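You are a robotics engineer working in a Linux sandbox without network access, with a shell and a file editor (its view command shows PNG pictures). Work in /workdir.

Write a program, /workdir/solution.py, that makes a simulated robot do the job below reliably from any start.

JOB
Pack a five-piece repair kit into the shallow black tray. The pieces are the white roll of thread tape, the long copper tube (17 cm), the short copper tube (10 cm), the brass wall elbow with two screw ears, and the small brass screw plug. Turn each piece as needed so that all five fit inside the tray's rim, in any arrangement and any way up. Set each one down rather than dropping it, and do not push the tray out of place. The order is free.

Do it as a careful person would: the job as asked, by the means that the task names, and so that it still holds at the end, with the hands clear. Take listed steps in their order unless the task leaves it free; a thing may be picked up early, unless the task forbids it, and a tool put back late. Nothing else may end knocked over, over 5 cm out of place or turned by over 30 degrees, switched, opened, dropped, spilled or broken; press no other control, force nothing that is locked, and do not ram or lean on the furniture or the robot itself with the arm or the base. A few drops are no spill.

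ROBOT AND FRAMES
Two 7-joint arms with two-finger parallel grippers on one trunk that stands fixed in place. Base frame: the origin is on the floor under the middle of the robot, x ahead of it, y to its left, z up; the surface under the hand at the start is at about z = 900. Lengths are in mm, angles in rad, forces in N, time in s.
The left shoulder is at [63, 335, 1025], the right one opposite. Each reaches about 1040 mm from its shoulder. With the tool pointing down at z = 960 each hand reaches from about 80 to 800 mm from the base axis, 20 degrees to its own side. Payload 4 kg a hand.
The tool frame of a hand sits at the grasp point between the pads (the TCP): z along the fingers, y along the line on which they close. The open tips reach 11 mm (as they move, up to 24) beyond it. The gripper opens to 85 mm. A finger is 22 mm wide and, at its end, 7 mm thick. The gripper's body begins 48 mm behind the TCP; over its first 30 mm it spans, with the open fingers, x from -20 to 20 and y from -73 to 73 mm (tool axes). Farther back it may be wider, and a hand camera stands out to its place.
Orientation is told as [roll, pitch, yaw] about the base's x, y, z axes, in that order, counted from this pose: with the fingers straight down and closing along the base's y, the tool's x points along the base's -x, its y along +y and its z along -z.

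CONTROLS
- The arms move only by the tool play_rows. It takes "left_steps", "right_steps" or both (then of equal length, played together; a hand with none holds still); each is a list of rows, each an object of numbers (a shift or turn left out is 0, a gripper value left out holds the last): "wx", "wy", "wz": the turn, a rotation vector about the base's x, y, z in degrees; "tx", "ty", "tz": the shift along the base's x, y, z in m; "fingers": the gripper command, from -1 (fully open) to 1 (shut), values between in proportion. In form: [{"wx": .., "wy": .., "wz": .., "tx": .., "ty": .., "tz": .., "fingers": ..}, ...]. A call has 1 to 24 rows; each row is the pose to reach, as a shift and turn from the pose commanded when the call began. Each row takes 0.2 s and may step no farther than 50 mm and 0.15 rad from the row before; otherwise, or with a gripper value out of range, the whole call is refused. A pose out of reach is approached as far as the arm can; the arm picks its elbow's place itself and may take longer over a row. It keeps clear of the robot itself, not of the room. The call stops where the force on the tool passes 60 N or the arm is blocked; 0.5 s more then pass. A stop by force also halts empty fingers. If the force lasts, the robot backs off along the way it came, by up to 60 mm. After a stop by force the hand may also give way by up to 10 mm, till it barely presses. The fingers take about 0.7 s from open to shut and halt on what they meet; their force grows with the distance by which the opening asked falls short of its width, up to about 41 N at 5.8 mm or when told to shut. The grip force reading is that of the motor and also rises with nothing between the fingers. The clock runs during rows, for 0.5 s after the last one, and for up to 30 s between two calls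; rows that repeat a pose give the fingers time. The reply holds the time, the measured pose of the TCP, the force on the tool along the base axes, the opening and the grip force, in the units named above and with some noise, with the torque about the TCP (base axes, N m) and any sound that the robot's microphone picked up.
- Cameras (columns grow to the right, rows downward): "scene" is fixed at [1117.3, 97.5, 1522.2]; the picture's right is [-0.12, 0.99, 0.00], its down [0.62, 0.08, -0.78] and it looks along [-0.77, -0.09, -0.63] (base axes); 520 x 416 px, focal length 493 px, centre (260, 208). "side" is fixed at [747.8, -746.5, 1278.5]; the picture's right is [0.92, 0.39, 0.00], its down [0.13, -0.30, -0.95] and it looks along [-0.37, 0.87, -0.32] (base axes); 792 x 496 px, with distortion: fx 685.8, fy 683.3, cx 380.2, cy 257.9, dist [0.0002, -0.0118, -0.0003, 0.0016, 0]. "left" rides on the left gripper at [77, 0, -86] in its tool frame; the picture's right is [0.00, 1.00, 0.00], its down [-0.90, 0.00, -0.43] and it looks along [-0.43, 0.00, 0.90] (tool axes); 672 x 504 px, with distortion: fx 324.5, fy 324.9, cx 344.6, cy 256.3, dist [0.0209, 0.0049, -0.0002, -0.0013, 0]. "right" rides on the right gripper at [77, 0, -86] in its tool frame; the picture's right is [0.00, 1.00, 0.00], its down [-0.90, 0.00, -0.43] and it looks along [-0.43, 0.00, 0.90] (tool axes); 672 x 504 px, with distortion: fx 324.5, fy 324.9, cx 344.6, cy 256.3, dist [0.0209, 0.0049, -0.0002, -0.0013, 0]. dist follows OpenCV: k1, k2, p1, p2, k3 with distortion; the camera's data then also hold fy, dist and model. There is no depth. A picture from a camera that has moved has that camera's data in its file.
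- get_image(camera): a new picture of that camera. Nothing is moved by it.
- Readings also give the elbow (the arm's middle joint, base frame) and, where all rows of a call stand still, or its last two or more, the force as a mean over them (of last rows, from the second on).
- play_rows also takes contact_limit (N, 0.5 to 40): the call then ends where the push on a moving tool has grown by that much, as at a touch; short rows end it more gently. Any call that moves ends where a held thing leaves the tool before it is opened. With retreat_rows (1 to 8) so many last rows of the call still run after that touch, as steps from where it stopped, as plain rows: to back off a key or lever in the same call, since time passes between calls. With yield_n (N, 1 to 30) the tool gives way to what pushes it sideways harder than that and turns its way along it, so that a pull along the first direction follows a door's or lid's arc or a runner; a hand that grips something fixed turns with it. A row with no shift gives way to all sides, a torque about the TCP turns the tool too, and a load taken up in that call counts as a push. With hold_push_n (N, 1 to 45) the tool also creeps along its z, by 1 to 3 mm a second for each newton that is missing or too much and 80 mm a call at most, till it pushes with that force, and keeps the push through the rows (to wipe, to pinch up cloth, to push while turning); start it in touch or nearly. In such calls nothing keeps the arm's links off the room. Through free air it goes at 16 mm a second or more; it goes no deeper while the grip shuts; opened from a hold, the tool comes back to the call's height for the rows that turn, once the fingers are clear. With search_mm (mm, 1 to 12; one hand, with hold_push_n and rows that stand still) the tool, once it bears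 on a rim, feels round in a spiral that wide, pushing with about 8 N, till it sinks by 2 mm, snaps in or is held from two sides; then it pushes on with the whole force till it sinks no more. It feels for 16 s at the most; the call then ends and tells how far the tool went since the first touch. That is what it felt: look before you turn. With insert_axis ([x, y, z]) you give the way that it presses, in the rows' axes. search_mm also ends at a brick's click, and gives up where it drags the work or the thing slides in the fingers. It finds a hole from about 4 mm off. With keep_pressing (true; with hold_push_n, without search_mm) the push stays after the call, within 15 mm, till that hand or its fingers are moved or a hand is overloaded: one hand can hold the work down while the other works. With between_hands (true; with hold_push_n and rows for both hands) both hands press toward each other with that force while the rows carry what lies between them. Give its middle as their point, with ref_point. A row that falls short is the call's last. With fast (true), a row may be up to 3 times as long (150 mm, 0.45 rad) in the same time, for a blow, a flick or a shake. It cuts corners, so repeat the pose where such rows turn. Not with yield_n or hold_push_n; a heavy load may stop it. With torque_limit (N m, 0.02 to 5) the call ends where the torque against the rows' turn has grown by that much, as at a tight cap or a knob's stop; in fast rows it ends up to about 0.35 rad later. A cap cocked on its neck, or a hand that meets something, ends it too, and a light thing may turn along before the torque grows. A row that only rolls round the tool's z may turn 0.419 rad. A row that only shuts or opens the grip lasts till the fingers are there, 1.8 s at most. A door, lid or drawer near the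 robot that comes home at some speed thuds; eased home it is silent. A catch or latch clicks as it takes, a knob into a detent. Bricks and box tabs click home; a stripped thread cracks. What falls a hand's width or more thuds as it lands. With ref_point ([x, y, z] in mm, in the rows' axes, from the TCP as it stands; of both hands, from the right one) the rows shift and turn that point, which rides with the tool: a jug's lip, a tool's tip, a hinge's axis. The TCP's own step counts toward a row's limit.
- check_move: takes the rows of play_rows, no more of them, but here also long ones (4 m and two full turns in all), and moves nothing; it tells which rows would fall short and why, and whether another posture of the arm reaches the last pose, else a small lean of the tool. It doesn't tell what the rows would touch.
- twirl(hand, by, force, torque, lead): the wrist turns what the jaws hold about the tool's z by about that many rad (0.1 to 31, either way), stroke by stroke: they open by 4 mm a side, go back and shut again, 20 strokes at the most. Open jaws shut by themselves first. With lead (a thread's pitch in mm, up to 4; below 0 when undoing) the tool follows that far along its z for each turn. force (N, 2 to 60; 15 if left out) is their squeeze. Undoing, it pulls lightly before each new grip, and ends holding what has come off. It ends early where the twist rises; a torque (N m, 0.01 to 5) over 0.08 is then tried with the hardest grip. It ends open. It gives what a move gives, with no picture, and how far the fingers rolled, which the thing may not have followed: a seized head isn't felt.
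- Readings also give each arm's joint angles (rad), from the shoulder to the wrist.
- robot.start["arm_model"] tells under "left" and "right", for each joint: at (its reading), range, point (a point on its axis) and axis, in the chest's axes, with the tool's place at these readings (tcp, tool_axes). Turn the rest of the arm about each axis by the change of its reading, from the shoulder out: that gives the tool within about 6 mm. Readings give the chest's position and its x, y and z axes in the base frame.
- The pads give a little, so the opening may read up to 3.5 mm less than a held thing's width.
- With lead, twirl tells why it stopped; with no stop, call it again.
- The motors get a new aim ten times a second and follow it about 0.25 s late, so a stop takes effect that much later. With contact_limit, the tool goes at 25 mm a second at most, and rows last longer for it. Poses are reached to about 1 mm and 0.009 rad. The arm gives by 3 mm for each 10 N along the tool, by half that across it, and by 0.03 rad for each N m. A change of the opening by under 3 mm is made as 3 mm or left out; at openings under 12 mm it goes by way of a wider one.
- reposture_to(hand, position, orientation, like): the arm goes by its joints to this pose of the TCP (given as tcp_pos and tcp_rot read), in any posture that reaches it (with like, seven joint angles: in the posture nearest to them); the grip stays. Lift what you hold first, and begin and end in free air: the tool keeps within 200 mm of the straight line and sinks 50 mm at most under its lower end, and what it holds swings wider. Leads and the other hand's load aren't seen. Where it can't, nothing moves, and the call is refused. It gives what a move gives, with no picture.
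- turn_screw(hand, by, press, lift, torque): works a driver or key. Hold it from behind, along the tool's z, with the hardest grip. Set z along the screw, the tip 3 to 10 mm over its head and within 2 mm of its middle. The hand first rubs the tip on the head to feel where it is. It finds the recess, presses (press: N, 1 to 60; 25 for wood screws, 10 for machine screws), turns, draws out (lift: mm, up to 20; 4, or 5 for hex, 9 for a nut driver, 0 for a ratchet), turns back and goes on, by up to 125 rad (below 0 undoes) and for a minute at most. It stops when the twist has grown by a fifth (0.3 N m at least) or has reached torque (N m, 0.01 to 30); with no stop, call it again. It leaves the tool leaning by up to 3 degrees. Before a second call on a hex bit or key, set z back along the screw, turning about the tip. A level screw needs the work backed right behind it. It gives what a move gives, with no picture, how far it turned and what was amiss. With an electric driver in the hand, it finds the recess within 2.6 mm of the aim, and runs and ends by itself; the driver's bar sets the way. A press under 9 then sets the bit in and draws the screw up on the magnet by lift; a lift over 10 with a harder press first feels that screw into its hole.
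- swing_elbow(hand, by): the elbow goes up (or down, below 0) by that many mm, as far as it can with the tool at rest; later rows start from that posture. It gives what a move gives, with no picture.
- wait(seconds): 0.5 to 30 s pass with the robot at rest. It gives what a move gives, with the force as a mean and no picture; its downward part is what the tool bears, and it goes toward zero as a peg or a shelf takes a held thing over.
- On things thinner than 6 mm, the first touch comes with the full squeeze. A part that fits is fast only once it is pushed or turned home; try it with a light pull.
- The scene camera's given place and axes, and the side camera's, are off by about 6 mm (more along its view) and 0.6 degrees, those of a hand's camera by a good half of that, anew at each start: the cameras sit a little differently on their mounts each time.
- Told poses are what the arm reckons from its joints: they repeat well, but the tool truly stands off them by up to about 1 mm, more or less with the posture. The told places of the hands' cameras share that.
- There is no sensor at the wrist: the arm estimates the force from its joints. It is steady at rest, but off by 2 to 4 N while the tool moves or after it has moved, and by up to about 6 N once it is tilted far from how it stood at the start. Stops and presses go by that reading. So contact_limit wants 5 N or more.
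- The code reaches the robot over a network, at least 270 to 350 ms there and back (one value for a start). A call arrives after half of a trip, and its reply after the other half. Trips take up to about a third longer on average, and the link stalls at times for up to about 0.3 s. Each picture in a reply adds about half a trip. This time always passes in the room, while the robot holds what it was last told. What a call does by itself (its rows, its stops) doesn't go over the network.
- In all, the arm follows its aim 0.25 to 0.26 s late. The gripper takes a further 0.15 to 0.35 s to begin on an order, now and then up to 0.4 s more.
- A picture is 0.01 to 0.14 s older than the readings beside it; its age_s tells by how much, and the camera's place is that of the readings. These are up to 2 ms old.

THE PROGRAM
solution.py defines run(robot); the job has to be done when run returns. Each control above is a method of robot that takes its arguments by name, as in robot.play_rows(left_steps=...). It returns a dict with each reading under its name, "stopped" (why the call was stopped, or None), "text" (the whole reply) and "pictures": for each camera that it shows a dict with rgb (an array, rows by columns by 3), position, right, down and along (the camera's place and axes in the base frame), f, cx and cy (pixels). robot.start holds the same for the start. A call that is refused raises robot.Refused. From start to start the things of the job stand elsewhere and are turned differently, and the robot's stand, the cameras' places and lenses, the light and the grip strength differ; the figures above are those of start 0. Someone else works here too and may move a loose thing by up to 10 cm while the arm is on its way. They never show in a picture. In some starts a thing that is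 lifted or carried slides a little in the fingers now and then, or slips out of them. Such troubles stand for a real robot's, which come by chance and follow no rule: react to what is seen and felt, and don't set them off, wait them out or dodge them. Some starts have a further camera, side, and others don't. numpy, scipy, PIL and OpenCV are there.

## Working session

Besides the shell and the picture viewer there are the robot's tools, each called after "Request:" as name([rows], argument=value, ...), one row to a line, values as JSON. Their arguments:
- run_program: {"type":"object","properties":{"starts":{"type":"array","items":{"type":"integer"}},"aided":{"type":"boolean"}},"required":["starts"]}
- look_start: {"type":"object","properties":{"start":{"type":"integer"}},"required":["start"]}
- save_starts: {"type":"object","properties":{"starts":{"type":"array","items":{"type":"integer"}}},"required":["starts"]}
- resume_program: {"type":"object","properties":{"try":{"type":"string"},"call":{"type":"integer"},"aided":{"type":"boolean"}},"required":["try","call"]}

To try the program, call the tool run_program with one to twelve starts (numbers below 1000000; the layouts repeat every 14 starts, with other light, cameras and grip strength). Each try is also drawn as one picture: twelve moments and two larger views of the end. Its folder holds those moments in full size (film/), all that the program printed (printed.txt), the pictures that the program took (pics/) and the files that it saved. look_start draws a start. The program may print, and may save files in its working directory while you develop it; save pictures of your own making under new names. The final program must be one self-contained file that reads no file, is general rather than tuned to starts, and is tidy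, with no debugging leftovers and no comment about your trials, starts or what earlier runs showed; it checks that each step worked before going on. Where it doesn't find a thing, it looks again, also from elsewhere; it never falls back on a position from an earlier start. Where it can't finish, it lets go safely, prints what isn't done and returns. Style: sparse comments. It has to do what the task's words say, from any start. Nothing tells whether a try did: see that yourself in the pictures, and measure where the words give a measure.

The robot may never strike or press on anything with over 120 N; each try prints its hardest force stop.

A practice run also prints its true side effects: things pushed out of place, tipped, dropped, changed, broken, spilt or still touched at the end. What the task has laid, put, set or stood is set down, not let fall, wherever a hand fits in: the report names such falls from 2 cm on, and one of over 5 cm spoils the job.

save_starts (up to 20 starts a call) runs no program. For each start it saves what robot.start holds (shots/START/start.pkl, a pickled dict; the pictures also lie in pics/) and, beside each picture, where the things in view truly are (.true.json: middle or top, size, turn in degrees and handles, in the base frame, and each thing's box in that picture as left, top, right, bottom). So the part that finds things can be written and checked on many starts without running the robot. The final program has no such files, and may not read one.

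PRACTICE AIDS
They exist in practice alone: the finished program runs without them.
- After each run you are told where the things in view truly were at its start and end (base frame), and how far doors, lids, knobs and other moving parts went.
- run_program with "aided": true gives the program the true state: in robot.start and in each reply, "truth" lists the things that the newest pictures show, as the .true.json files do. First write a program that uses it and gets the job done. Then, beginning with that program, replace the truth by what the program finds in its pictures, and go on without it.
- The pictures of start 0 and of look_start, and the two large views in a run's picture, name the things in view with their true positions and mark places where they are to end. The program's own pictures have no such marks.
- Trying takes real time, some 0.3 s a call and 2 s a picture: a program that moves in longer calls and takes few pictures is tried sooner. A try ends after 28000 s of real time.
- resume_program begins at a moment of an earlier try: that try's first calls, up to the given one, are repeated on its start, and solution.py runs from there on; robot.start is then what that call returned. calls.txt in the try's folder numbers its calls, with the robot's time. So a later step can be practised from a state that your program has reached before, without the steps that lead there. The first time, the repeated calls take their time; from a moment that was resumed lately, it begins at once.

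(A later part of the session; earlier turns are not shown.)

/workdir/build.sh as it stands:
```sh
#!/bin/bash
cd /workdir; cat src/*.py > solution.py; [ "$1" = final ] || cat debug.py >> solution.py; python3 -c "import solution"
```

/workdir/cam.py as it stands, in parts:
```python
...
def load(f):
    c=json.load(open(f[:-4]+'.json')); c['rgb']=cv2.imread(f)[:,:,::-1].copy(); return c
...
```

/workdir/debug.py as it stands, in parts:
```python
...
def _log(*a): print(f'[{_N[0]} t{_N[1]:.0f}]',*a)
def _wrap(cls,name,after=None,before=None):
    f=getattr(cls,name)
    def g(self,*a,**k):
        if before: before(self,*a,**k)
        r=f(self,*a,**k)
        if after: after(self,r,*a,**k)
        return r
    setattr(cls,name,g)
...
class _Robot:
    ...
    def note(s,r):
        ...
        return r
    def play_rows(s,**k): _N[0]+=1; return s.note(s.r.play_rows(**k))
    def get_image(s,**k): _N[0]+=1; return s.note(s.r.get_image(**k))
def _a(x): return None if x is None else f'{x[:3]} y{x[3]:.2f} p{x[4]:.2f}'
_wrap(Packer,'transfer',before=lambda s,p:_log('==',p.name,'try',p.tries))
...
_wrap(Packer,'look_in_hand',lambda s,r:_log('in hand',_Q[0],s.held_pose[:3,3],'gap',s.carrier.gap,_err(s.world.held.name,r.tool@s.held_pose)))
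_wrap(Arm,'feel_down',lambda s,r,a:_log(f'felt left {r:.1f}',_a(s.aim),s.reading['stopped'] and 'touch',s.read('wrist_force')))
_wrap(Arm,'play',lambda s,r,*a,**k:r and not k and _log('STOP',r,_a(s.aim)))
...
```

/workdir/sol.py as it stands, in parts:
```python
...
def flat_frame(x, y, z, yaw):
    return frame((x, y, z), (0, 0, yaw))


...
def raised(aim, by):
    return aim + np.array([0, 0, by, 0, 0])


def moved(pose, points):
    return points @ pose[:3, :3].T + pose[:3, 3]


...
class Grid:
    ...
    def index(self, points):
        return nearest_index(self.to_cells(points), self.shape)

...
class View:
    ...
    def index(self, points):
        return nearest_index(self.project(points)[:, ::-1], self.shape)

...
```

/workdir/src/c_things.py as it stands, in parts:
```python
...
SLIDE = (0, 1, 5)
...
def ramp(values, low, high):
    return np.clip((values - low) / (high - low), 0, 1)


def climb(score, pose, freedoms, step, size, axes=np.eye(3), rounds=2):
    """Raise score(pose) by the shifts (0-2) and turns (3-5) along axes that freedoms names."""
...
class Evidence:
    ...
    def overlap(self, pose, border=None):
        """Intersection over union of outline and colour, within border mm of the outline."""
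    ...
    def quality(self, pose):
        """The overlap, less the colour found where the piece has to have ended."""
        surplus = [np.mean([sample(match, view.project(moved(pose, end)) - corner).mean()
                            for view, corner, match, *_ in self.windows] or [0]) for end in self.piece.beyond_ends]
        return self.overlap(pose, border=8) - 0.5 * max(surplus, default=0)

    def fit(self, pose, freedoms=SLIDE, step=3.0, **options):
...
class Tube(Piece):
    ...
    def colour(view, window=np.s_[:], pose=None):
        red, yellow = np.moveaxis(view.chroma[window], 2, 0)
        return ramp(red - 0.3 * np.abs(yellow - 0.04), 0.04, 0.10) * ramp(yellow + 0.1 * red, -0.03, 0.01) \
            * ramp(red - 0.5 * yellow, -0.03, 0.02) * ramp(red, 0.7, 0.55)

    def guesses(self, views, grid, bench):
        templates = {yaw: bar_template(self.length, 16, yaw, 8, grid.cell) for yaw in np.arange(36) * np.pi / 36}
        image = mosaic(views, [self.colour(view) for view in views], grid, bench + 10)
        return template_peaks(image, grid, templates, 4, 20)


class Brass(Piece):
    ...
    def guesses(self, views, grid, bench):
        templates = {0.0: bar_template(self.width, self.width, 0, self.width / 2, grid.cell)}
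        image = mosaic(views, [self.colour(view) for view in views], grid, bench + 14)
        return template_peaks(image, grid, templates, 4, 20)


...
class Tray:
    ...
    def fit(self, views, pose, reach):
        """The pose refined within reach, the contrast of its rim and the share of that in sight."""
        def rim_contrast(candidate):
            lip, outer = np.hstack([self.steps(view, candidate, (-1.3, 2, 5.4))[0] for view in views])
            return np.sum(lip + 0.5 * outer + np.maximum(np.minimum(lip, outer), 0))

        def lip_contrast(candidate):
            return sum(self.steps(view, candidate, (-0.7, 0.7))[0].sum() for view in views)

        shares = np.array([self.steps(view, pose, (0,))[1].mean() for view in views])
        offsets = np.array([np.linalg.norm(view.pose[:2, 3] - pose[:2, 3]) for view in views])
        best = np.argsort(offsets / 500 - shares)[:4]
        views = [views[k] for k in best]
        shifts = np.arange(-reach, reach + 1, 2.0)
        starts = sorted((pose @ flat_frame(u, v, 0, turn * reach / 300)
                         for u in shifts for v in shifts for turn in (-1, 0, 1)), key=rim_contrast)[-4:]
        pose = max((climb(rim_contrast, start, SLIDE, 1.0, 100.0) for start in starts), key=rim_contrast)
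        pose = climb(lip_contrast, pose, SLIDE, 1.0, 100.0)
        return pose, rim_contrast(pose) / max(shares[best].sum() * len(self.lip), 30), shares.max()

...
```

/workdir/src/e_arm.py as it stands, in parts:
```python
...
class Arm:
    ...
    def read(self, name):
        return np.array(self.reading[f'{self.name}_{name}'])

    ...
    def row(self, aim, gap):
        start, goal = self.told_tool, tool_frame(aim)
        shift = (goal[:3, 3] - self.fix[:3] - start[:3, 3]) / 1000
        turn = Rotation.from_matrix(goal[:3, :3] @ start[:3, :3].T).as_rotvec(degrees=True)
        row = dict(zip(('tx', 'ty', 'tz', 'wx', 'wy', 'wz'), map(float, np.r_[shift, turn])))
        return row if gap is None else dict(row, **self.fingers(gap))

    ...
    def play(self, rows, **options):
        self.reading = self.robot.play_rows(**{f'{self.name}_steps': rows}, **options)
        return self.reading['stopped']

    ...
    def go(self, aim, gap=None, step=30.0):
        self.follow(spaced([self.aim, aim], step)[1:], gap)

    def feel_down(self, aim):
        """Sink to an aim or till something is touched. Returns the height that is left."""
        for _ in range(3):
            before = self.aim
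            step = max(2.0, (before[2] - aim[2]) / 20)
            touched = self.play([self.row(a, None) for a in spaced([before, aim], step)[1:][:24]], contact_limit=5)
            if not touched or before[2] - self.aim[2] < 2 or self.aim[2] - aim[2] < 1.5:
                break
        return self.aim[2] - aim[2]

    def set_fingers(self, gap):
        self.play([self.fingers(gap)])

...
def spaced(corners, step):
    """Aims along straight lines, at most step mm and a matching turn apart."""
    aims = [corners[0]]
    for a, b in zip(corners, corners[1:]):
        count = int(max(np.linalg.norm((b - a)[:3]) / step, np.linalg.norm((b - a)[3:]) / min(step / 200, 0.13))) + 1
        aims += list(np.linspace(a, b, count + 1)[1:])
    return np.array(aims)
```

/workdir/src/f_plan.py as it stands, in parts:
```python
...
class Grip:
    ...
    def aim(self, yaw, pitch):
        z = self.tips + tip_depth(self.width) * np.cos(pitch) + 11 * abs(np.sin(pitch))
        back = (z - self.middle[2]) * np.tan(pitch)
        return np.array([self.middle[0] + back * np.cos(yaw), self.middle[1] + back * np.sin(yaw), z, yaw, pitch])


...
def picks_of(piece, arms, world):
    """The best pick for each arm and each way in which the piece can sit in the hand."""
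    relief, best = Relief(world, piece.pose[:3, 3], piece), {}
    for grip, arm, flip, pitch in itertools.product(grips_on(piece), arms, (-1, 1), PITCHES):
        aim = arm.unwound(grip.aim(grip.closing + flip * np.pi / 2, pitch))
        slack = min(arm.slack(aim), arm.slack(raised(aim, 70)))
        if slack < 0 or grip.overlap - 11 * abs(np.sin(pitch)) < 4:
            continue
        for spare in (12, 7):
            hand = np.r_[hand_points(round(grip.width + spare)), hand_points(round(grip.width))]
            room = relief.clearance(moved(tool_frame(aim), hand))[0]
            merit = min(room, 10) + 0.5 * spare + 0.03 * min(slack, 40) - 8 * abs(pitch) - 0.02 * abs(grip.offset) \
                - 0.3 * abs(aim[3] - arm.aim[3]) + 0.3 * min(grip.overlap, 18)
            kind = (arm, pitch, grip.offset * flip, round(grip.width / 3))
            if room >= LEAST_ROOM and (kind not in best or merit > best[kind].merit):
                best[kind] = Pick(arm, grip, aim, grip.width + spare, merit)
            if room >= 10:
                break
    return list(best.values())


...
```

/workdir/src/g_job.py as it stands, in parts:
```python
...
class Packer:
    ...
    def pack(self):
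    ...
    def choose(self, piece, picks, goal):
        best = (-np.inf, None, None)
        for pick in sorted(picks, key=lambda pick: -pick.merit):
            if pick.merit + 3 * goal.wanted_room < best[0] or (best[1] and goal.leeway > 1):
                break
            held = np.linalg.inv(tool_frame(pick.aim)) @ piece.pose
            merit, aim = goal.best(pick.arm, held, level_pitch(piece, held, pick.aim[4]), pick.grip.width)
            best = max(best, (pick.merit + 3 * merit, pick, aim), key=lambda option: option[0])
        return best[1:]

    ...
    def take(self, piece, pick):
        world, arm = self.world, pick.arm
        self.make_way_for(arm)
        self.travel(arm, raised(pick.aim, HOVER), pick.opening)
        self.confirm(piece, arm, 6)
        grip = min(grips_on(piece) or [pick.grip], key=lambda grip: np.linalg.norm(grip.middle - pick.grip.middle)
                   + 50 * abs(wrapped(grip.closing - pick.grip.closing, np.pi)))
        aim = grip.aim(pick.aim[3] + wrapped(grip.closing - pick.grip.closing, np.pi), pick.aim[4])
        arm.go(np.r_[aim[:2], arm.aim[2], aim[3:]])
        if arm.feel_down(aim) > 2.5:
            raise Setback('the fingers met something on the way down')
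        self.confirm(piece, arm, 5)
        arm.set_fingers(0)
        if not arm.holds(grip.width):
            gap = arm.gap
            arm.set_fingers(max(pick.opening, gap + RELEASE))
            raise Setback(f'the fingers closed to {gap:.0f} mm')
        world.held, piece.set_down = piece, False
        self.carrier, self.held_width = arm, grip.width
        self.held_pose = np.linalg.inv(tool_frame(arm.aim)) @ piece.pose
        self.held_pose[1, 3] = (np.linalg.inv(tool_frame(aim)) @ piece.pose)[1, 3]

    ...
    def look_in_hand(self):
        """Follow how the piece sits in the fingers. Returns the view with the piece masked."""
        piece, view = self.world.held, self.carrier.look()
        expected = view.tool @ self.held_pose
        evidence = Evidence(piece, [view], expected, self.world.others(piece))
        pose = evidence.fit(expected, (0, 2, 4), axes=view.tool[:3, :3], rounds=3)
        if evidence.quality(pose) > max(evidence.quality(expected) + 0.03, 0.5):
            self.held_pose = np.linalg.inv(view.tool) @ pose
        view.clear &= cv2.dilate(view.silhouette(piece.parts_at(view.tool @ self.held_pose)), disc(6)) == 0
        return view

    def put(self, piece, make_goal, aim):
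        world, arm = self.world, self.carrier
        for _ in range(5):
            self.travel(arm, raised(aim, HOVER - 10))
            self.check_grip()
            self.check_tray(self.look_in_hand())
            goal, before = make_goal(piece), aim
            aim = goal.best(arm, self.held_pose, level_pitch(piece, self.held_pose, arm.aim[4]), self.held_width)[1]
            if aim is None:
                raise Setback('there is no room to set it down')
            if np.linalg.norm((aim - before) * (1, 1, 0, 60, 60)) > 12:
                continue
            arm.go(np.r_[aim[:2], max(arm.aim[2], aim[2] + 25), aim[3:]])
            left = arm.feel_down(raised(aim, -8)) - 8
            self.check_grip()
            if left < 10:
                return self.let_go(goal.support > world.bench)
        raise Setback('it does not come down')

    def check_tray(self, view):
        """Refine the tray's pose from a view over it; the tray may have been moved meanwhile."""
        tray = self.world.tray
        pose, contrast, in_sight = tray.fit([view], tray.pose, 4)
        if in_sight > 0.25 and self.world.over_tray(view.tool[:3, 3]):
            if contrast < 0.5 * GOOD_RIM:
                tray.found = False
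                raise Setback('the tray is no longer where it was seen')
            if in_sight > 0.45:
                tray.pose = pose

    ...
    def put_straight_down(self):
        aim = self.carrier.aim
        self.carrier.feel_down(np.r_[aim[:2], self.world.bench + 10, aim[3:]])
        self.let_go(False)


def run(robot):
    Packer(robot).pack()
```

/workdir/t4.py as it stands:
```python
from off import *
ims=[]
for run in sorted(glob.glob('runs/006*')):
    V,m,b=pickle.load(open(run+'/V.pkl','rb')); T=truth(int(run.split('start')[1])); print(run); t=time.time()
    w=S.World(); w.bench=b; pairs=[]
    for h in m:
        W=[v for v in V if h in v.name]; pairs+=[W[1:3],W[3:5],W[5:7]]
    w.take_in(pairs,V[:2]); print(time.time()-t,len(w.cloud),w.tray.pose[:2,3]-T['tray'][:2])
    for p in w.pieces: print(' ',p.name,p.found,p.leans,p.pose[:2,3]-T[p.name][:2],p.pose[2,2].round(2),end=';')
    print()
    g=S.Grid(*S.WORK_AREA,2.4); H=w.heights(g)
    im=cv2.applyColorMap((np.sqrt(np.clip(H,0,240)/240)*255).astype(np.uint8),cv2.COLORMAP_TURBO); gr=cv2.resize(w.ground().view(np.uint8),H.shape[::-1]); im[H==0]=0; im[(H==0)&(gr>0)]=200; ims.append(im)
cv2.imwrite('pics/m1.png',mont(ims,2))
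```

View /workdir/pics/m1.png

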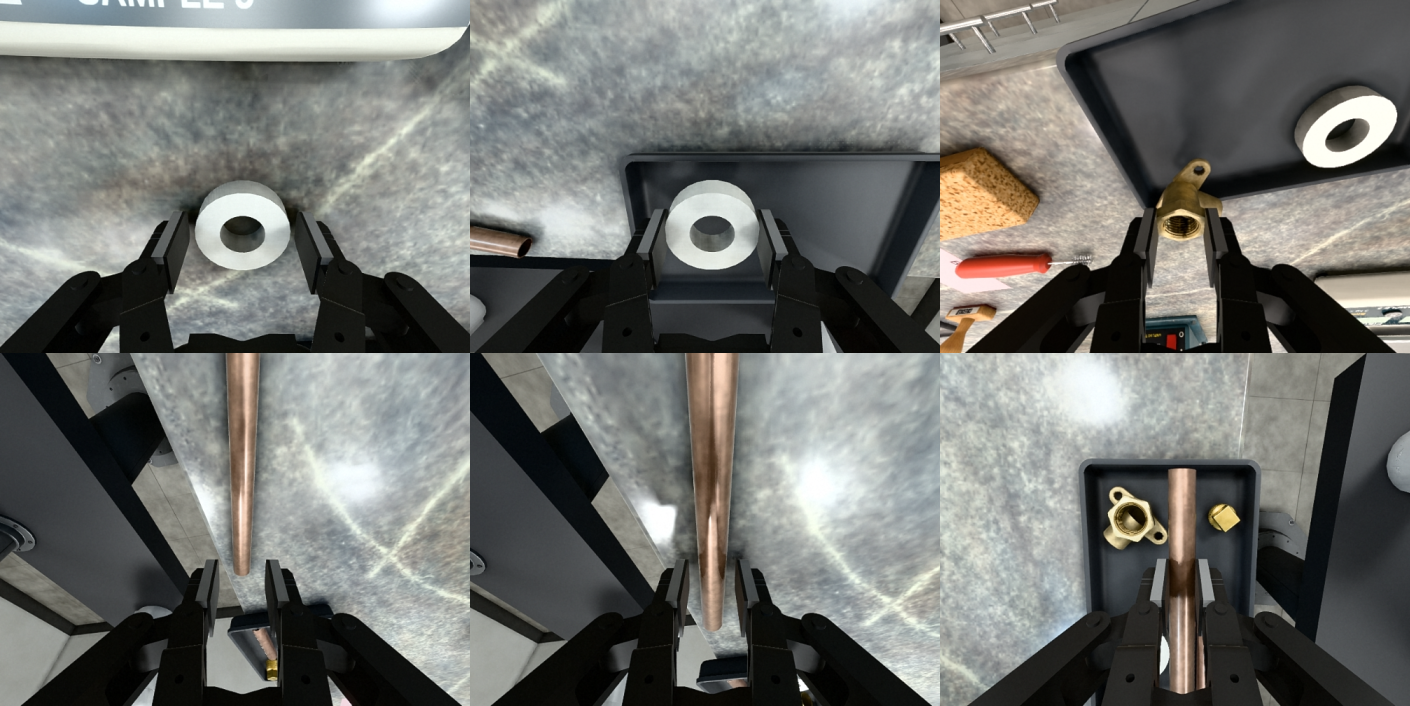

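```bash
cd /workdir; python3 - <<'EOF'
s=open('src/c_things.py').read()
a=s.index("        return ramp(red - 0.3 * np.abs(yellow - 0.04)"); b=s.index("    def guesses(self, views, grid, bench):\n        templates = {yaw: bar")
s=s[:a]+'''        return ramp(red - 0.3 * np.sqrt(np.maximum(yellow, 0.04)), -0.015, 0.03) \\
            * ramp(yellow + 0.1 * red, -0.04, 0.0) * ramp(red, 0.7, 0.55)

'''+s[b:]
s=s.replace('''        shifts = np.arange(-reach, reach + 1, 2.0)
        starts = sorted((pose @ flat_frame(u, v, 0, turn * reach / 300)
                         for u in shifts for v in shifts for turn in (-1, 0, 1)), key=rim_contrast)[-4:]
        pose = max((climb(rim_contrast, start, SLIDE, 1.0, 100.0) for start in starts), key=rim_contrast)
        pose = climb(lip_contrast, pose, SLIDE, 1.0, 100.0)
''','''        if reach:
            shifts = np.arange(-reach, reach + 1, 2.0)
            starts = sorted((pose @ flat_frame(u, v, 0, turn * reach / 300)
                             for u in shifts for v in shifts for turn in (-1, 0, 1)), key=rim_contrast)[-4:]
            pose = max((climb(rim_contrast, start, SLIDE, 1.0, 100.0) for start in starts), key=rim_contrast)
        near = moved(pose, self.lip)
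        pose = climb(lambda p: lip_contrast(p) - 2 * np.mean((moved(p, self.lip) - near) ** 2), pose, SLIDE, 0.6, 100.0)
''')
open('src/c_things.py','w').write(s)

s=open('src/g_job.py').read()
s=s.replace("tray.fit([view], tray.pose, 4)","tray.fit([view], tray.pose, 0)")
s=s.replace('''        arm.go(np.r_[aim[:2], arm.aim[2], aim[3:]])
        if arm.feel_down(aim) > 2.5:''','''        if arm.feel_down(aim, 4) > 2.5:''')
s=s.replace('''            arm.go(np.r_[aim[:2], max(arm.aim[2], aim[2] + 25), aim[3:]])
            left = arm.feel_down(raised(aim, -8)) - 8
''','''            left = arm.feel_down(raised(aim, -8), 16) - 8
''')
s=s.replace('''            goal, before = make_goal(piece), aim
''','''            goal, before = make_goal(piece), aim
            goal.least_room /= 2
''')
s=s.replace("self.carrier.feel_down(np.r_[aim[:2], self.world.bench + 10, aim[3:]])","self.carrier.feel_down(np.r_[aim[:2], self.world.bench + 10, aim[3:]], 0)")
s=s.replace("pick.merit + 3 * goal.wanted_room","pick.merit + 2 * goal.wanted_room").replace("pick.merit + 3 * merit","pick.merit + 2 * merit")
s=s.replace('''        if evidence.quality(pose) > max(evidence.quality(expected) + 0.03, 0.5):
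''','''        shift = np.linalg.norm(moved(pose, piece.corners) - moved(expected, piece.corners), axis=1).max()
        if shift > 4 and evidence.quality(pose) > max(evidence.quality(expected) + 0.07, 0.55):
''')
open('src/g_job.py','w').write(s)

s=open('src/f_plan.py').read()
s=s.replace("- 8 * abs(pitch) -","- max(10 * pitch, -16 * pitch) -")
open('src/f_plan.py','w').write(s)

s=open('src/e_arm.py').read()
a=s.index("    def feel_down"); b=s.index("    def set_fingers")
s=s[:a]+'''    def feel_down(self, aim, slow):
        """Line up over an aim and sink to it, the last slow mm gently, or to a touch. Returns the height left."""
        for _ in range(4):
            before = self.aim
            over, near = raised(aim, before[2] - aim[2]), raised(aim, min(slow, before[2] - aim[2]))
            aims = [*spaced([before, over, near], 4.5)[1:], *spaced([near, aim], 2.1)[1:]]
            touched = self.play([self.row(each, None) for each in aims[:24]], contact_limit=5)
            left = self.aim[2] - aim[2]
            if left < 2.5 or (touched and (left < slow - 4 or before[2] - self.aim[2] < 2)):
                break
        return left

'''+s[b:]
s=s.replace("min(step / 200, 0.13)","min(0.02 + step / 200, 0.13)")
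open('src/e_arm.py','w').write(s)

s=open('debug.py').read()
s=s.replace("lambda s,r,a:_log(f'felt","lambda s,r,a,w:_log(f'felt")
s=s.replace("""    def play_rows(s,**k): _N[0]+=1; return s.note(s.r.play_rows(**k))
    def get_image(s,**k): _N[0]+=1; return s.note(s.r.get_image(**k))
""","""    def call(s,name,k):
        _N[0]+=1; t=_time.time(); r=getattr(s.r,name)(**k); _RT[name]=_RT.get(name,0)+_time.time()-t
        _REC.append((name,k,{a:b for a,b in r.items() if a!='pictures'})); return s.note(r)
    def play_rows(s,**k): return s.call('play_rows',k)
    def get_image(s,**k): return s.call('get_image',k)
_REC=[]; _RT={}
""")
s=s[:s.index("def run(robot):")]+'''def _fit(s,r,pose,freedoms=SLIDE,step=3,**k):
    if freedoms==(0,2,4):
        d=np.linalg.inv(pose)@r; A=k['axes']; _log(f'  hand fit q{s.overlap(pose,8):.2f}->{s.overlap(r,8):.2f}',A.T@(r-pose)[:3,3],f'rot{(A.T@Rotation.from_matrix(r[:3,:3]@pose[:3,:3].T).as_rotvec())[1]:.2f}')
_wrap(Evidence,'fit',_fit)
def run(robot):
    import pickle
    t=_time.time()
    try: Packer(_Robot(robot)).pack()
    finally:
        print('real',round(_time.time()-t),'cpu',round(_time.process_time()),{k:round(v) for k,v in _RT.items()})
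        if not hasattr(robot,'replay'): pickle.dump(({a:b for a,b in robot.start.items() if a!='pictures'},_REC),open('rec.pkl','wb'))
'''
open('debug.py','w').write(s)
EOF
cat > replay.py <<'EOF'
import sys,glob,pickle,os,importlib
from cam import load
class End(BaseException): pass
class Replay:
    replay=True
    class Refused(Exception): pass
    def __init__(s,run,upto=9999):
        s.start,s.rec=pickle.load(open(glob.glob(run+'/**/rec.pkl',recursive=True)[0],'rb')); s.k=0; s.upto=upto
        s.start['pictures']={h:load(f'{run}/pics/000_{h}.png') for h in ('left','right')}
        s.pics=[f for f in sorted(glob.glob(run+'/pics/*.png'),key=lambda f:int(os.path.basename(f).split('_')[0])) if not os.path.basename(f).startswith('000')]; s.n=0
    def nxt(s,name):
        if s.k>=min(len(s.rec),s.upto): raise End
        if name=='get_image':
            while s.k<len(s.rec) and s.rec[s.k][0]!=name: print('  (skipped a move)'); s.k+=1
        elif s.rec[s.k][0]!=name: print('  (extra move)'); return s.last
        r=dict(s.rec[s.k][2]); s.k+=1
        if name=='play_rows': s.last=r
        return r
    def play_rows(s,**k): return s.nxt('play_rows')
    def get_image(s,camera):
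        r=s.nxt('get_image'); s.file=s.pics[s.n]; s.n+=1; r['pictures']={camera:load(s.file)}; return r
def replay(run,upto=9999):
    import solution as S
    r=Replay(run,upto); P=S.Packer(S._Robot(r))
    try: P.pack()
    except End: pass
    return S,P,r
if __name__=='__main__': replay(sys.argv[1],*map(int,sys.argv[2:]))
EOF
./build.sh; python3 t4.py
```

```text
runs/006_start0
7.565016746520996 82323 [-0.1  -0.14]
  long tube True False [-0.09  0.29] 1.0;  short tube True False [-0.53  0.1 ] 1.0;  tape True False [-0.12  0.07] 1.0;  elbow True False [ 0.39 -2.47] 1.0;  plug True False [-0.42 -0.41] 1.0;
runs/006_start13
7.613696813583374 86121 [ 0.13 -0.11]
  long tube True False [-0.69 -0.51] 1.0;  short tube True False [-0.68  0.46] 1.0;  tape True False [0.06 0.12] 1.0;  elbow True False [-1.46  2.01] 1.0;  plug True False [-0.35  0.54] 1.0;
runs/006_start6
7.887330770492554 69610 [-0.5   0.03]
  long tube True False [-0.34  0.36] 1.0;  short tube True False [ 0.34 -0.24] 1.0;  tape True False [-0.02 -0.35] 1.0;  elbow True False [-2.53 -0.08] 1.0;  plug True False [-1.14 -0.09] 1.0;
runs/006_start7
7.051059722900391 78063 [-0.1  -0.14]
  long tube True False [-0.04  0.08] 1.0;  short tube True False [-0.44  0.  ] 1.0;  tape True False [0.08 0.24] 1.0;  elbow True False [-2.67 -0.02] 1.0;  plug True False [-0.68  0.8 ] 1.0;
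```

Request:
run_program(starts=[1,4,6,11], aided=true)

```text
start 1: the program ran to its end; ended at 510 s after 283 calls; force stops 0; side effects: none; picture: runs/008_start1/film.png
truly, at the start (base frame, mm): roll of thread tape middle [499.0, -33.0, 907.0], turned 22.0 degrees; tube tray top [525.0, -199.0, 904.0], turned 89.0 degrees; long copper tube middle [438.0, 202.0, 908.0], turned 123.0 degrees; short copper tube middle [491.0, 403.0, 908.0], turned -36.0 degrees; hex brass wall elbow middle [391.0, -12.0, 916.0], turned -92.0 degrees; brass test plug middle [375.0, -264.0, 913.0], turned 53.0 degrees; sanding block middle [430.0, -380.0, 915.0], turned -85.0 degrees; tube tray middle [525.0, -199.0, 911.0], turned 89.0 degrees; hand cup brush middle [545.0, -393.0, 912.0], turned 82.0 degrees; new copper end cap middle [650.0, -131.0, 911.0], turned 110.0 degrees; new copper end cap middle [670.0, -146.0, 911.0], turned -90.0 degrees; scale power key middle [685.0, 120.0, 947.0], slid to -0.0 (shut 0.0, open 2.0); tin of end caps middle [670.0, -125.0, 925.0], turned -90.0 degrees; new copper end cap middle [658.0, -109.0, 911.0], turned 60.0 degrees; tare key middle [685.0, 75.0, 947.0], slid to -0.0 (shut 0.0, open 2.0); new copper end cap middle [670.0, -125.0, 911.0], turned 160.0 degrees
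truly, at the end (base frame, mm): roll of thread tape middle [554.0, -155.0, 911.0], turned 86.0 degrees; tube tray top [525.0, -199.0, 904.0], turned 89.0 degrees; long copper tube middle [517.0, -196.0, 912.0], turned 88.0 degrees; short copper tube middle [496.0, -158.0, 912.0], turned -91.0 degrees; hex brass wall elbow middle [555.0, -260.0, 920.0], turned -91.0 degrees; brass test plug middle [485.0, -262.0, 917.0], turned 124.0 degrees; vice jaw middle [354.0, -720.0, 970.0], slid to 0.0 (shut 0.0, open 80.0); vice screw bar middle [280.0, -720.0, 946.0], turned to 0.0 degrees (shut 0.0, open 200.0); sanding block middle [430.0, -380.0, 915.0], turned -85.0 degrees; hand cup brush middle [545.0, -393.0, 912.0], turned 82.0 degrees; batch card middle [560.0, -520.0, 900.0], turned 0.0 degrees; copper coupling middle [639.0, 497.0, 909.0], turned -113.0 degrees; copper coupling middle [651.0, 462.0, 909.0], turned -67.0 degrees; copper coupling middle [657.0, 491.0, 909.0], turned -111.0 degrees; copper coupling middle [660.0, 520.0, 909.0], turned -109.0 degrees; copper slip coupling middle [668.0, 547.0, 909.0], turned -110.0 degrees
truly, parts that move: scale power key slides from 0 (shut) to 2 (open) mm: -0 at the start, -0 to -0 on the way, -0 at the end; tare key slides from 0 (shut) to 2 (open) mm: -0 at the start, -0 to -0 on the way, -0 at the end; brusher spindle brush turns from 0 (shut) to 360 (open) degrees: 0 at the start, 0 to 0 on the way, 0 at the end; brusher switch turns from -11 (shut) to 11 (open) degrees: -11 at the start, -11 to -11 on the way, -11 at the end; sample key slides from 0 (shut) to 2 (open) mm: -0 at the start, -0 to -0 on the way, -0 at the end; vice jaw slides from 0 (shut) to 80 (open) mm: 0 at the start, 0 to 0 on the way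, 0 at the end; vice screw bar turns from 0 (shut) to 200 (open) degrees: 0 at the start, 0 to 0 on the way, 0 at the end
 -0.0 [ 513.8 -223.   931.8] y-1.59 p-0.00 None [-0.3 -0.6  1.9]
[237 t429] confirm q0.74 vis0.90  err[-0.6 -0.9  0.9] tilt0
[238 t431] took gap 15.6 held [23.1  0.  19. ]
[241 t434]   hand fit q0.94->0.97 [ 0.1 -0.  -5.5] rot0.08
[241 t434] in hand q0.93 vis0.81 [23.1  0.  19. ] gap 15.6  err[-1.1 -1.1  1.1] tilt1
[241 t434] tray c2.17 vis0.52 [0.6 0.5]  err[-0.3  0.9  0.9] tilt0
[242 t438] felt left 7.6 [ 515.6 -221.5  931.7] y-1.59 p-0.00 touch [-0.2 -1.8  1.2]
[249 t446] seen tray c1.89; long tube q0.82 LEANS uv[-0.1  8.5]; short tube q0.83 LEANS fallen uv[40.1 27.2]; tape q0.93 uv[ 44.5 -28.1]; elbow q0.93 uv[-60.1 -32.9]; plug q0.86 uv[-63.4  38.9]
[249 t446] == long tube try 4
[253 t455] seen tray c1.92; long tube q0.92 LEANS fallen uv[-4.2  8.9]; short tube q0.90 LEANS fallen uv[41.  26.9]; tape q0.92 uv[ 44.7 -28.1]; elbow q0.92 uv[-60.3 -33.1]; plug q0.91 uv[-64.2  38.7]
[253 t455] plan right [ 514.7 -230.4  939.5] y-1.59 p0.15 w15.9 open28 off-25 m16.4 -> slot_goal [ 516.2 -228.7  931.9] y-1.59 p-0.00  err[-1.9 -4.6 12.9] tilt0
[256 t462] confirm q0.91 vis1.00  err[-1.5 -4.  12.9] tilt0
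[257 t467] felt left -0.8 [ 515.2 -229.7  938.6] y-1.58 p0.15 None [0.  0.1 0.6]
[258 t467] confirm q0.82 vis0.90  err[-1.5 -1.4 12.9] tilt0
long tube: the fingers closed to 0 mm
[260 t471] == long tube try 5
[265 t477] seen tray c1.69; long tube q0.89 uv[-2.1 14. ]; short tube q0.86 uv[40.2 30.8]; tape q0.93 uv[ 40.7 -28.3]; elbow q0.96 uv[-64.  -32.9]; plug q0.92 fallen uv[-66.6  38.4]
[265 t477] plan right [ 509.7 -221.7  931.9] y-1.60 p0.00 w15.9 open28 off-25 m14.3 -> slot_goal [ 514.6 -220.7  931.9] y-1.59 p0.00  err[-0.6  0.3  0.9] tilt45
[267 t481] confirm q0.86 vis0.99  err[-0.4  1.5  0.9] tilt45
[268 t486] felt left -0.3 [ 509.8 -221.2  931.5] y-1.60 p-0.00 None [-0.9  0.  -0.2]
[269 t486] confirm q0.83 vis0.90  err[-0.8 -1.   0.9] tilt45
[270 t488] took gap 15.6 held [23.2 -0.4 18.9]
[273 t491]   hand fit q0.95->0.97 [-1.9 -0.  -5.6] rot0.09
[273 t491] in hand q0.87 vis0.82 [23.2 -0.4 18.9] gap 15.6  err[-1.3 -0.6  0.5] tilt45
[273 t491] tray c2.18 vis0.53 [0.2 0.4]  err[-0.4  4.5  0.9] tilt0
[274 t495] felt left 7.8 [ 515.8 -219.2  931.7] y-1.59 p0.00 touch [-1.1  0.6  1.8]
[281 t504] seen tray c1.85; long tube q0.80 uv[4.6 8.4]; short tube q0.82 LEANS uv[40.6 26.9]; tape q0.94 uv[ 44.6 -28.2]; elbow q0.93 uv[-60.2 -33.1]; plug q0.87 uv[-64.2  38.9]
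Not done: short tube not seen lying in the tray.
real 1105 cpu 47 {'play_rows': 867, 'get_image': 181}

start 4: the program ran to its end; ended at 392 s after 197 calls; force stops 0; side effects: none; picture: runs/008_start4/film.png
truly, at the start (base frame, mm): roll of thread tape middle [550.0, 68.0, 907.0], turned -115.0 degrees; tube tray top [500.0, -165.0, 904.0], turned -82.0 degrees; long copper tube middle [566.0, 13.0, 908.0], turned -2.0 degrees; short copper tube middle [448.0, 348.0, 908.0], turned -23.0 degrees; hex brass wall elbow middle [609.0, 210.0, 916.0], turned -37.0 degrees; brass test plug middle [642.0, -257.0, 913.0], turned -44.0 degrees; tube tray middle [500.0, -165.0, 911.0], turned -82.0 degrees; sanding block middle [480.0, -380.0, 915.0], turned -85.0 degrees; hand cup brush middle [595.0, -393.0, 912.0], turned 82.0 degrees; new copper end cap middle [700.0, -131.0, 911.0], turned 110.0 degrees; new copper end cap middle [720.0, -146.0, 911.0], turned -90.0 degrees; tin of end caps middle [720.0, -125.0, 925.0], turned -90.0 degrees; new copper end cap middle [720.0, -125.0, 911.0], turned 160.0 degrees; batch card middle [610.0, -520.0, 900.0], turned 0.0 degrees; new copper end cap middle [739.0, -131.0, 911.0], turned -40.0 degrees; new copper end cap middle [732.0, -109.0, 911.0], turned 10.0 degrees
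truly, at the end (base frame, mm): roll of thread tape middle [523.0, -116.0, 911.0], turned 108.0 degrees; tube tray top [500.0, -165.0, 904.0], turned -82.0 degrees; long copper tube middle [492.0, -168.0, 912.0], turned 98.0 degrees; short copper tube middle [466.0, -131.0, 912.0], turned 98.0 degrees; hex brass wall elbow middle [538.0, -219.0, 920.0], turned -97.0 degrees; brass test plug middle [469.0, -232.0, 917.0], turned -34.0 degrees; vice screw bar middle [330.0, -720.0, 946.0], turned to 0.0 degrees (shut 0.0, open 200.0); vice jaw middle [404.0, -720.0, 970.0], slid to 0.0 (shut 0.0, open 80.0); sanding block middle [480.0, -380.0, 915.0], turned -85.0 degrees; hand cup brush middle [595.0, -393.0, 912.0], turned 82.0 degrees; batch card middle [610.0, -520.0, 900.0], turned 0.0 degrees; copper coupling middle [689.0, 497.0, 909.0], turned -113.0 degrees
truly, parts that move: brusher spindle brush turns from 0 (shut) to 360 (open) degrees: 0 at the start, 0 to 0 on the way, 0 at the end; scale power key slides from 0 (shut) to 2 (open) mm: -0 at the start, -0 to -0 on the way, -0 at the end; tare key slides from 0 (shut) to 2 (open) mm: -0 at the start, -0 to -0 on the way, -0 at the end; brusher switch turns from -11 (shut) to 11 (open) degrees: -11 at the start, -11 to -11 on the way, -11 at the end; vice screw bar turns from 0 (shut) to 200 (open) degrees: 0 at the start, 0 to 0 on the way, 0 at the end; vice jaw slides from 0 (shut) to 80 (open) mm: 0 at the start, 0 to 0 on the way, 0 at the end; sample key slides from 0 (shut) to 2 (open) mm: -0 at the start, -0 to -0 on the way, -0 at the end
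 uv[-58.4 -32.5]; plug q0.85 uv[-61.7  40.2]
[151 t308] == long tube try 1
[155 t313] seen tray c0.79; long tube q0.82 [565.  13. 909.]; short tube q0.72 uv[39.2 29.3]; tape q0.91 uv[ 45.4 -28.7]
[155 t313] plan right [540.3  13.7 928.3] y-3.17 p0.00 w15.9 open28 off-25 m19.1 -> slot_goal [ 494.9 -191.8  932.3] y-1.43 p0.00  err[-0.7  0.2  1.3] tilt0
[157 t317] confirm q0.89 vis0.97  err[ 0.2 -0.2  1.3] tilt0
[158 t322] felt left -0.9 [541.6  12.9 927.4] y-3.17 p0.00 None [1.  0.8 3.1]
[159 t322] confirm q0.74 vis0.90  err[ 0.5 -0.1  1.3] tilt0
[160 t324] took gap 15.6 held [24.9 -0.2 18.4]
[163 t330]   hand fit q0.94->0.94 [-10.7   0.   -0.9] rot0.09
[163 t330] in hand q0.80 vis0.77 [24.9 -0.2 18.4] gap 15.6  err[-0.1  0.8  1.3] tilt0
[163 t330] tray c2.09 vis0.53 [0.2 0.5]  err[-0.1  0.7  1.3] tilt0
[164 t334] felt left 7.5 [ 495.4 -192.3  931.4] y-1.44 p0.00 touch [-0.3 -0.3  2.9]
[171 t343] seen tray c1.69; long tube q0.86 uv[-1.7  8.5]; short tube q0.78 LEANS uv[37.7 27.1]; tape q0.93 uv[ 45.2 -29.2]; elbow q0.89 uv[-58.6 -32.3]; plug q0.89 uv[-61.2  40.1]
[171 t343] == short tube try 3
[175 t350] seen tray c1.62; long tube q0.91 uv[-1.7 12. ]; short tube q0.81 LEANS fallen uv[43.1 31.4]; tape q0.92 uv[ 45.1 -25.3]; elbow q0.88 uv[-58.3 -28.8]; plug q0.92 uv[-61.1  43.5]
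[175 t350] plan right [ 472.4 -160.6  964.9] y-1.39 p0.54 w15.9 open28 off25 m16.2 -> slot_goal [460.5 -92.5 951.3] y-4.57 p0.60  err[ 0.3  5.  26.9] tilt0
[178 t357] confirm q0.91 vis0.98  err[ 0.5  4.7 26.9] tilt0
[179 t361] felt left -0.2 [ 471.6 -160.8  964.7] y-1.41 p0.54 None [2.1 0.2 1.4]
[180 t361] confirm q0.81 vis0.98  err[ 0.3  7.  26.9] tilt0
short tube: the fingers closed to 0 mm
[182 t365] == short tube try 4
[187 t371] seen tray c1.71; long tube q0.91 uv[-1.  11.4]; short tube q0.86 LEANS uv[40.7 31.5]; tape q0.93 uv[ 45.5 -25.9]; elbow q0.90 uv[-58.2 -29.5]; plug q0.93 uv[-61.1  42.7]
short tube: there is no room to take it
[187 t371] == short tube try 5
[191 t377] seen tray c1.77; long tube q0.87 uv[-0.3 11.6]; short tube q0.79 LEANS uv[38.8 30.7]; tape q0.93 uv[ 45.7 -26. ]; plug q0.88 uv[-60.8  43. ]
short tube: there is no room to take it
[191 t377] == short tube try 6
[195 t383] seen tray c1.56; long tube q0.92 uv[-1.4  8.3]; short tube q0.73 uv[39.3 29.4]; tape q0.93 uv[ 45.  -28.8]; elbow q0.93 uv[-58.1 -32.1]; plug q0.94 uv[-61.1  39.9]
short tube: there is no room to take it
All five pieces are in the tray.
real 793 cpu 41 {'play_rows': 605, 'get_image': 137}

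start 6: the program ran to its end; ended at 313 s after 149 calls; force stops 0; side effects: none; picture: runs/008_start6/film.png
truly, at the start (base frame, mm): roll of thread tape middle [623.0, 69.0, 907.0], turned -105.0 degrees; tube tray top [499.0, -138.0, 904.0], turned -140.0 degrees; long copper tube middle [496.0, 75.0, 908.0], turned -106.0 degrees; short copper tube middle [436.0, 463.0, 908.0], turned 76.0 degrees; hex brass wall elbow middle [578.0, 184.0, 916.0], turned 89.0 degrees; brass test plug middle [864.0, -157.0, 913.0], turned 56.0 degrees; tube tray middle [499.0, -138.0, 911.0], turned -140.0 degrees; sanding block middle [480.0, -380.0, 915.0], turned -85.0 degrees; tin of end caps middle [720.0, -125.0, 925.0], turned -90.0 degrees; new copper end cap middle [732.0, -109.0, 911.0], turned 10.0 degrees; new copper end cap middle [739.0, -131.0, 911.0], turned -40.0 degrees; hand cup brush middle [595.0, -393.0, 912.0], turned 82.0 degrees; sample key middle [735.0, 28.0, 947.0], slid to -0.0 (shut 0.0, open 2.0); scale power key middle [735.0, 120.0, 947.0], slid to -0.0 (shut 0.0, open 2.0); tare key middle [735.0, 75.0, 947.0], slid to -0.0 (shut 0.0, open 2.0); brusher spindle brush middle [821.0, -310.0, 1025.0], turned to 0.0 degrees (shut 0.0, open 360.0)
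truly, at the end (base frame, mm): roll of thread tape middle [485.0, -188.0, 911.0], turned 131.0 degrees; tube tray top [499.0, -138.0, 904.0], turned -140.0 degrees; long copper tube middle [495.0, -131.0, 912.0], turned 40.0 degrees; short copper tube middle [453.0, -142.0, 912.0], turned 39.0 degrees; hex brass wall elbow middle [566.0, -122.0, 920.0], turned 40.0 degrees; brass test plug middle [521.0, -69.0, 917.0], turned 172.0 degrees; vice screw bar middle [330.0, -720.0, 946.0], turned to 0.0 degrees (shut 0.0, open 200.0); vice jaw middle [404.0, -720.0, 970.0], slid to 0.0 (shut 0.0, open 80.0); sanding block middle [480.0, -380.0, 915.0], turned -85.0 degrees; hand cup brush middle [595.0, -393.0, 912.0], turned 82.0 degrees; batch card middle [610.0, -520.0, 900.0], turned 0.0 degrees; copper coupling middle [689.0, 497.0, 909.0], turned -113.0 degrees
truly, parts that move: sample key slides from 0 (shut) to 2 (open) mm: -0 at the start, -0 to -0 on the way, -0 at the end; scale power key slides from 0 (shut) to 2 (open) mm: -0 at the start, -0 to -0 on the way, -0 at the end; tare key slides from 0 (shut) to 2 (open) mm: -0 at the start, -0 to -0 on the way, -0 at the end; brusher spindle brush turns from 0 (shut) to 360 (open) degrees: 0 at the start, 0 to 0 on the way, 0 at the end; brusher switch turns from -11 (shut) to 11 (open) degrees: -11 at the start, -11 to -11 on the way, -11 at the end; vice screw bar turns from 0 (shut) to 200 (open) degrees: 0 at the start, 0 to 0 on the way, 0 at the end; vice jaw slides from 0 (shut) to 80 (open) mm: 0 at the start, 0 to 0 on the way, 0 at the end
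9.7]
[91 t187]   hand fit q0.95->0.97 [-0.9 -0.   0.8] rot0.05
[91 t187] in hand q0.92 vis1.00 [-1.6  0.3 19.7] gap 19.5  err[-0.   1.3  1.4] tilt0
[91 t187] tray c1.63 vis0.35 [0.1 0.3]  err[-0.5  0.3  1.2] tilt0
[92 t191] felt left 8.3 [526.  -74.6 934.6] y-0.87 p0.54 touch [-1.9 -0.6 -0.6]
[99 t199] seen tray c1.71; long tube q0.94 [496.  76. 909.]; tape q0.93 uv[-42.6 -29.3]; elbow q0.92 uv[ 61.2 -28.1]; plug q0.90 uv[61.2 38.6]
[99 t199] == short tube try 1
[105 t210] seen tray c0.00; short tube q0.96 [436. 462. 909.]
[105 t210] plan left [436.  462.  928.1] y4.46 p0.00 w15.9 open28 off0 m19.4 -> slot_goal [ 449.3 -141.5  932.1] y3.84 p0.00  err[-0.1 -1.   1.2] tilt0
[107 t214] confirm q0.95 vis1.00  err[0.7 0.  1.2] tilt0
[108 t218] felt left -0.2 [436.1 463.6 927.9] y4.46 p0.00 None [-0.7  0.8 -0.3]
[109 t218] confirm q0.84 vis1.00  err[ 0.5 -0.3  1.2] tilt0
[110 t220] took gap 15.5 held [-0.8 -0.2 19.1]
[114 t231]   hand fit q0.90->0.93 [-4.7  0.   0.4] rot0.01
[114 t231] in hand q0.74 vis0.86 [-5.5 -0.2 19.5] gap 15.5  err[-1.5 -2.2  0.7] tilt0
[114 t231] tray c1.67 vis0.48 [ 0.7 -0.7]  err[ 0.4 -0.4  1.2] tilt0
[115 t236] felt left 7.9 [ 454.5 -138.9  932.6] y3.84 p-0.02 touch [ 0.5 -0.5 -0.9]
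[123 t251] seen tray c1.60; long tube q0.92 [496.  76. 909.]; short tube q0.85 uv[-38.9  26.4]; tape q0.93 uv[-42.5 -29.6]; elbow q0.86 uv[ 60.9 -28.1]; plug q0.91 uv[61.4 39.1]
[123 t251] == long tube try 1
[129 t264] seen tray c0.65; long tube q0.96 [496.  75. 909.]; elbow q0.93 uv[ 61.9 -28.9]; plug q0.92 uv[62.  38.2]
[129 t264] plan left [489.5  50.9 928.1] y4.43 p0.00 w15.9 open28 off-25 m19.0 -> slot_goal [ 514.  -115.8  932.1] y0.70 p0.00  err[ 0.5 -0.1  1.2] tilt0
[131 t268] confirm q0.96 vis0.97  err[ 0.6 -0.   1.2] tilt0
[132 t272] felt left -0.2 [490.   50.9 927.9] y4.42 p0.00 None [-0.3  0.8 -0.3]
[133 t272] confirm q0.82 vis0.90  err[1.3 1.  1.2] tilt0
[134 t274] took gap 15.5 held [26.1  0.3 19.1]
[138 t285]   hand fit q0.93->0.94 [-4.2  0.   7.3] rot-0.07
[138 t285] in hand q0.80 vis0.77 [21.9  0.3 26.4] gap 15.5  err[ 2.7  1.1 -5.5] tilt0
[138 t285] tray c1.94 vis0.55 [ 0.4 -0.3]  err[-0.3 -0.1  1.2] tilt0
[139 t290] felt left 2.4 [ 514.9 -115.1  932.7] y0.70 p0.06 None [-2.4  2.1  2.8]
[147 t306] seen tray c1.60; long tube q0.89 uv[2.5 7.6]; short tube q0.85 uv[-37.8  26.5]; tape q0.93 uv[-42.6 -29.4]; elbow q0.86 uv[ 60.8 -28.1]; plug q0.91 uv[61.4 38.9]
All five pieces are in the tray.
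real 630 cpu 27 {'play_rows': 499, 'get_image': 94}

start 11: the program ran to its end; ended at 423 s after 229 calls; force stops 0; side effects: none; picture: runs/008_start11/film.png
truly, at the start (base frame, mm): roll of thread tape middle [570.0, 69.0, 907.0], turned -130.0 degrees; tube tray top [492.0, -212.0, 904.0], turned 1.0 degrees; long copper tube middle [484.0, 62.0, 908.0], turned 94.0 degrees; short copper tube middle [564.0, 426.0, 908.0], turned 70.0 degrees; hex brass wall elbow middle [564.0, 142.0, 916.0], turned 177.0 degrees; brass test plug middle [770.0, -169.0, 913.0], turned -3.0 degrees; tube tray middle [492.0, -212.0, 911.0], turned 1.0 degrees; sanding block middle [430.0, -380.0, 915.0], turned -85.0 degrees; scale power key middle [685.0, 120.0, 947.0], slid to -0.0 (shut 0.0, open 2.0); tare key middle [685.0, 75.0, 947.0], slid to -0.0 (shut 0.0, open 2.0); hand cup brush middle [545.0, -393.0, 912.0], turned 82.0 degrees; sample key middle [685.0, 28.0, 947.0], slid to -0.0 (shut 0.0, open 2.0); new copper end cap middle [670.0, -146.0, 911.0], turned -90.0 degrees; tin of end caps middle [670.0, -125.0, 925.0], turned -90.0 degrees; new copper end cap middle [689.0, -131.0, 911.0], turned -40.0 degrees; new copper end cap middle [682.0, -108.0, 911.0], turned 10.0 degrees
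truly, at the end (base frame, mm): roll of thread tape middle [448.0, -241.0, 911.0], turned -89.0 degrees; tube tray top [492.0, -212.0, 904.0], turned 1.0 degrees; long copper tube middle [492.0, -202.0, 912.0], turned -179.0 degrees; short copper tube middle [449.0, -177.0, 912.0], turned -179.0 degrees; hex brass wall elbow middle [553.0, -242.0, 920.0], turned -179.0 degrees; brass test plug middle [553.0, -171.0, 917.0], turned 50.0 degrees; vice jaw middle [355.0, -720.0, 970.0], slid to 0.0 (shut 0.0, open 80.0); vice screw bar middle [280.0, -720.0, 946.0], turned to 0.0 degrees (shut 0.0, open 200.0); sanding block middle [430.0, -380.0, 915.0], turned -85.0 degrees; hand cup brush middle [545.0, -393.0, 912.0], turned 82.0 degrees; batch card middle [560.0, -520.0, 900.0], turned 0.0 degrees; copper coupling middle [639.0, 497.0, 909.0], turned -113.0 degrees; copper coupling middle [651.0, 462.0, 909.0], turned -67.0 degrees; copper coupling middle [657.0, 491.0, 909.0], turned -111.0 degrees; copper coupling middle [660.0, 520.0, 909.0], turned -109.0 degrees; tube tray middle [492.0, -212.0, 911.0], turned 1.0 degrees
truly, parts that move: scale power key slides from 0 (shut) to 2 (open) mm: -0 at the start, -0 to -0 on the way, -0 at the end; tare key slides from 0 (shut) to 2 (open) mm: -0 at the start, -0 to -0 on the way, -0 at the end; sample key slides from 0 (shut) to 2 (open) mm: -0 at the start, -0 to -0 on the way, -0 at the end; brusher spindle brush turns from 0 (shut) to 360 (open) degrees: 0 at the start, 0 to 0 on the way, 0 at the end; brusher switch turns from -11 (shut) to 11 (open) degrees: -11 at the start, -11 to -11 on the way, -11 at the end; vice jaw slides from 0 (shut) to 80 (open) mm: 0 at the start, 0 to 0 on the way, 0 at the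 end; vice screw bar turns from 0 (shut) to 200 (open) degrees: 0 at the start, 0 to 0 on the way, 0 at the end
-0.4  0.6] tilt66
[183 t346] took gap 15.7 held [-25.1   0.1  18.5]
[186 t350]   hand fit q0.97->0.97 [-0.1  0.  -2.9] rot-0.06
[186 t350] in hand q0.97 vis0.68 [-25.1   0.1  18.5] gap 15.7  err[-0.4 -0.3  1.3] tilt67
[186 t350] tray c2.06 vis0.56 [ 0.3 -0.4]  err[-0.5 -0.3  0.6] tilt0
[187 t354] felt left 7.6 [ 517.5 -202.5  931. ] y-3.13 p0.00 touch [-2.1 -0.1  1.3]
[194 t362] seen tray c1.91; long tube q0.81 LEANS uv[-0.3 12. ]; short tube q0.73 uv[-44.6  35.7]; tape q0.93 uv[-44.1 -28.1]; elbow q0.96 uv[ 60.3 -33.2]; plug q0.90 uv[61.8 40. ]
[194 t362] == short tube try 5
[198 t369] seen tray c1.73; long tube q0.78 uv[-0.4 12.4]; short tube q0.77 LEANS uv[-42.6  35.6]; tape q0.91 uv[-43.6 -28.6]; plug q0.91 uv[61.9 40.1]
short tube: there is no room to take it
[198 t369] == short tube try 6
[202 t375] seen tray c1.72; long tube q0.74 uv[ 1.4 12. ]; short tube q0.76 LEANS uv[-41.9  37.5]; tape q0.93 uv[-44.1 -28. ]; elbow q0.96 uv[ 60.6 -33. ]; plug q0.92 uv[61.8 40.5]
short tube: there is no room to take it
[202 t375] == short tube try 7
[206 t383] seen tray c1.70; long tube q0.82 LEANS fallen uv[-1.5 14. ]; short tube q0.78 LEANS fallen uv[-41.   35.6]; tape q0.91 uv[-44.  -28.3]; elbow q0.96 uv[ 60.5 -33.2]; plug q0.90 uv[62.2 40.6]
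short tube: there is no room to take it
[206 t383] == long tube try 4
[210 t391] seen tray c1.97; long tube q0.80 LEANS uv[-1.3 12.4]; short tube q0.76 LEANS fallen uv[-41.1  34.9]; tape q0.91 uv[-44.5 -28.2]; elbow q0.96 uv[ 60.2 -33.4]; plug q0.91 uv[61.5 40.3]
[210 t391] plan right [ 515.2 -199.4  936.1] y-3.13 p0.00 w15.9 open28 off-25 m13.3 -> slot_goal [ 519.2 -202.1  931.9] y-3.13 p0.02  err[-1.8  0.3  5.7] tilt46
[212 t394] confirm q0.85 vis1.00  err[1.3 0.2 5.7] tilt46
[213 t399] felt left -0.8 [ 518.3 -198.8  935.3] y-3.13 p0.00 None [-1.1  0.   0.7]
[214 t399] confirm q0.91 vis0.76  err[ 0.9 -0.   5.7] tilt46
[215 t401] took gap 15.0 held [-25.2   0.3  18.3]
[218 t404]   hand fit q0.91->0.94 [-2.3 -0.  10.7] rot-0.03
[218 t404] in hand q0.89 vis0.64 [-25.2   0.3  18.3] gap 14.7  err[ 1.1 -0.9  6.1] tilt45
[218 t404] tray c1.94 vis0.57 [-0.  -0.1]  err[-0.3 -0.2  0.6] tilt0
[220 t410] felt left 13.0 [ 517.9 -201.6  936.5] y-3.13 p0.01 touch [-1.1 -0.2  3. ]
[227 t418] seen tray c1.94; long tube q0.79 uv[0.2 9.7]; short tube q0.73 uv[-45.9  36.3]; tape q0.93 uv[-44.1 -28.2]; elbow q0.96 uv[ 60.4 -33.2]; plug q0.90 uv[62.1 40.2]
All five pieces are in the tray.
real 870 cpu 45 {'play_rows': 667, 'get_image': 153}
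```

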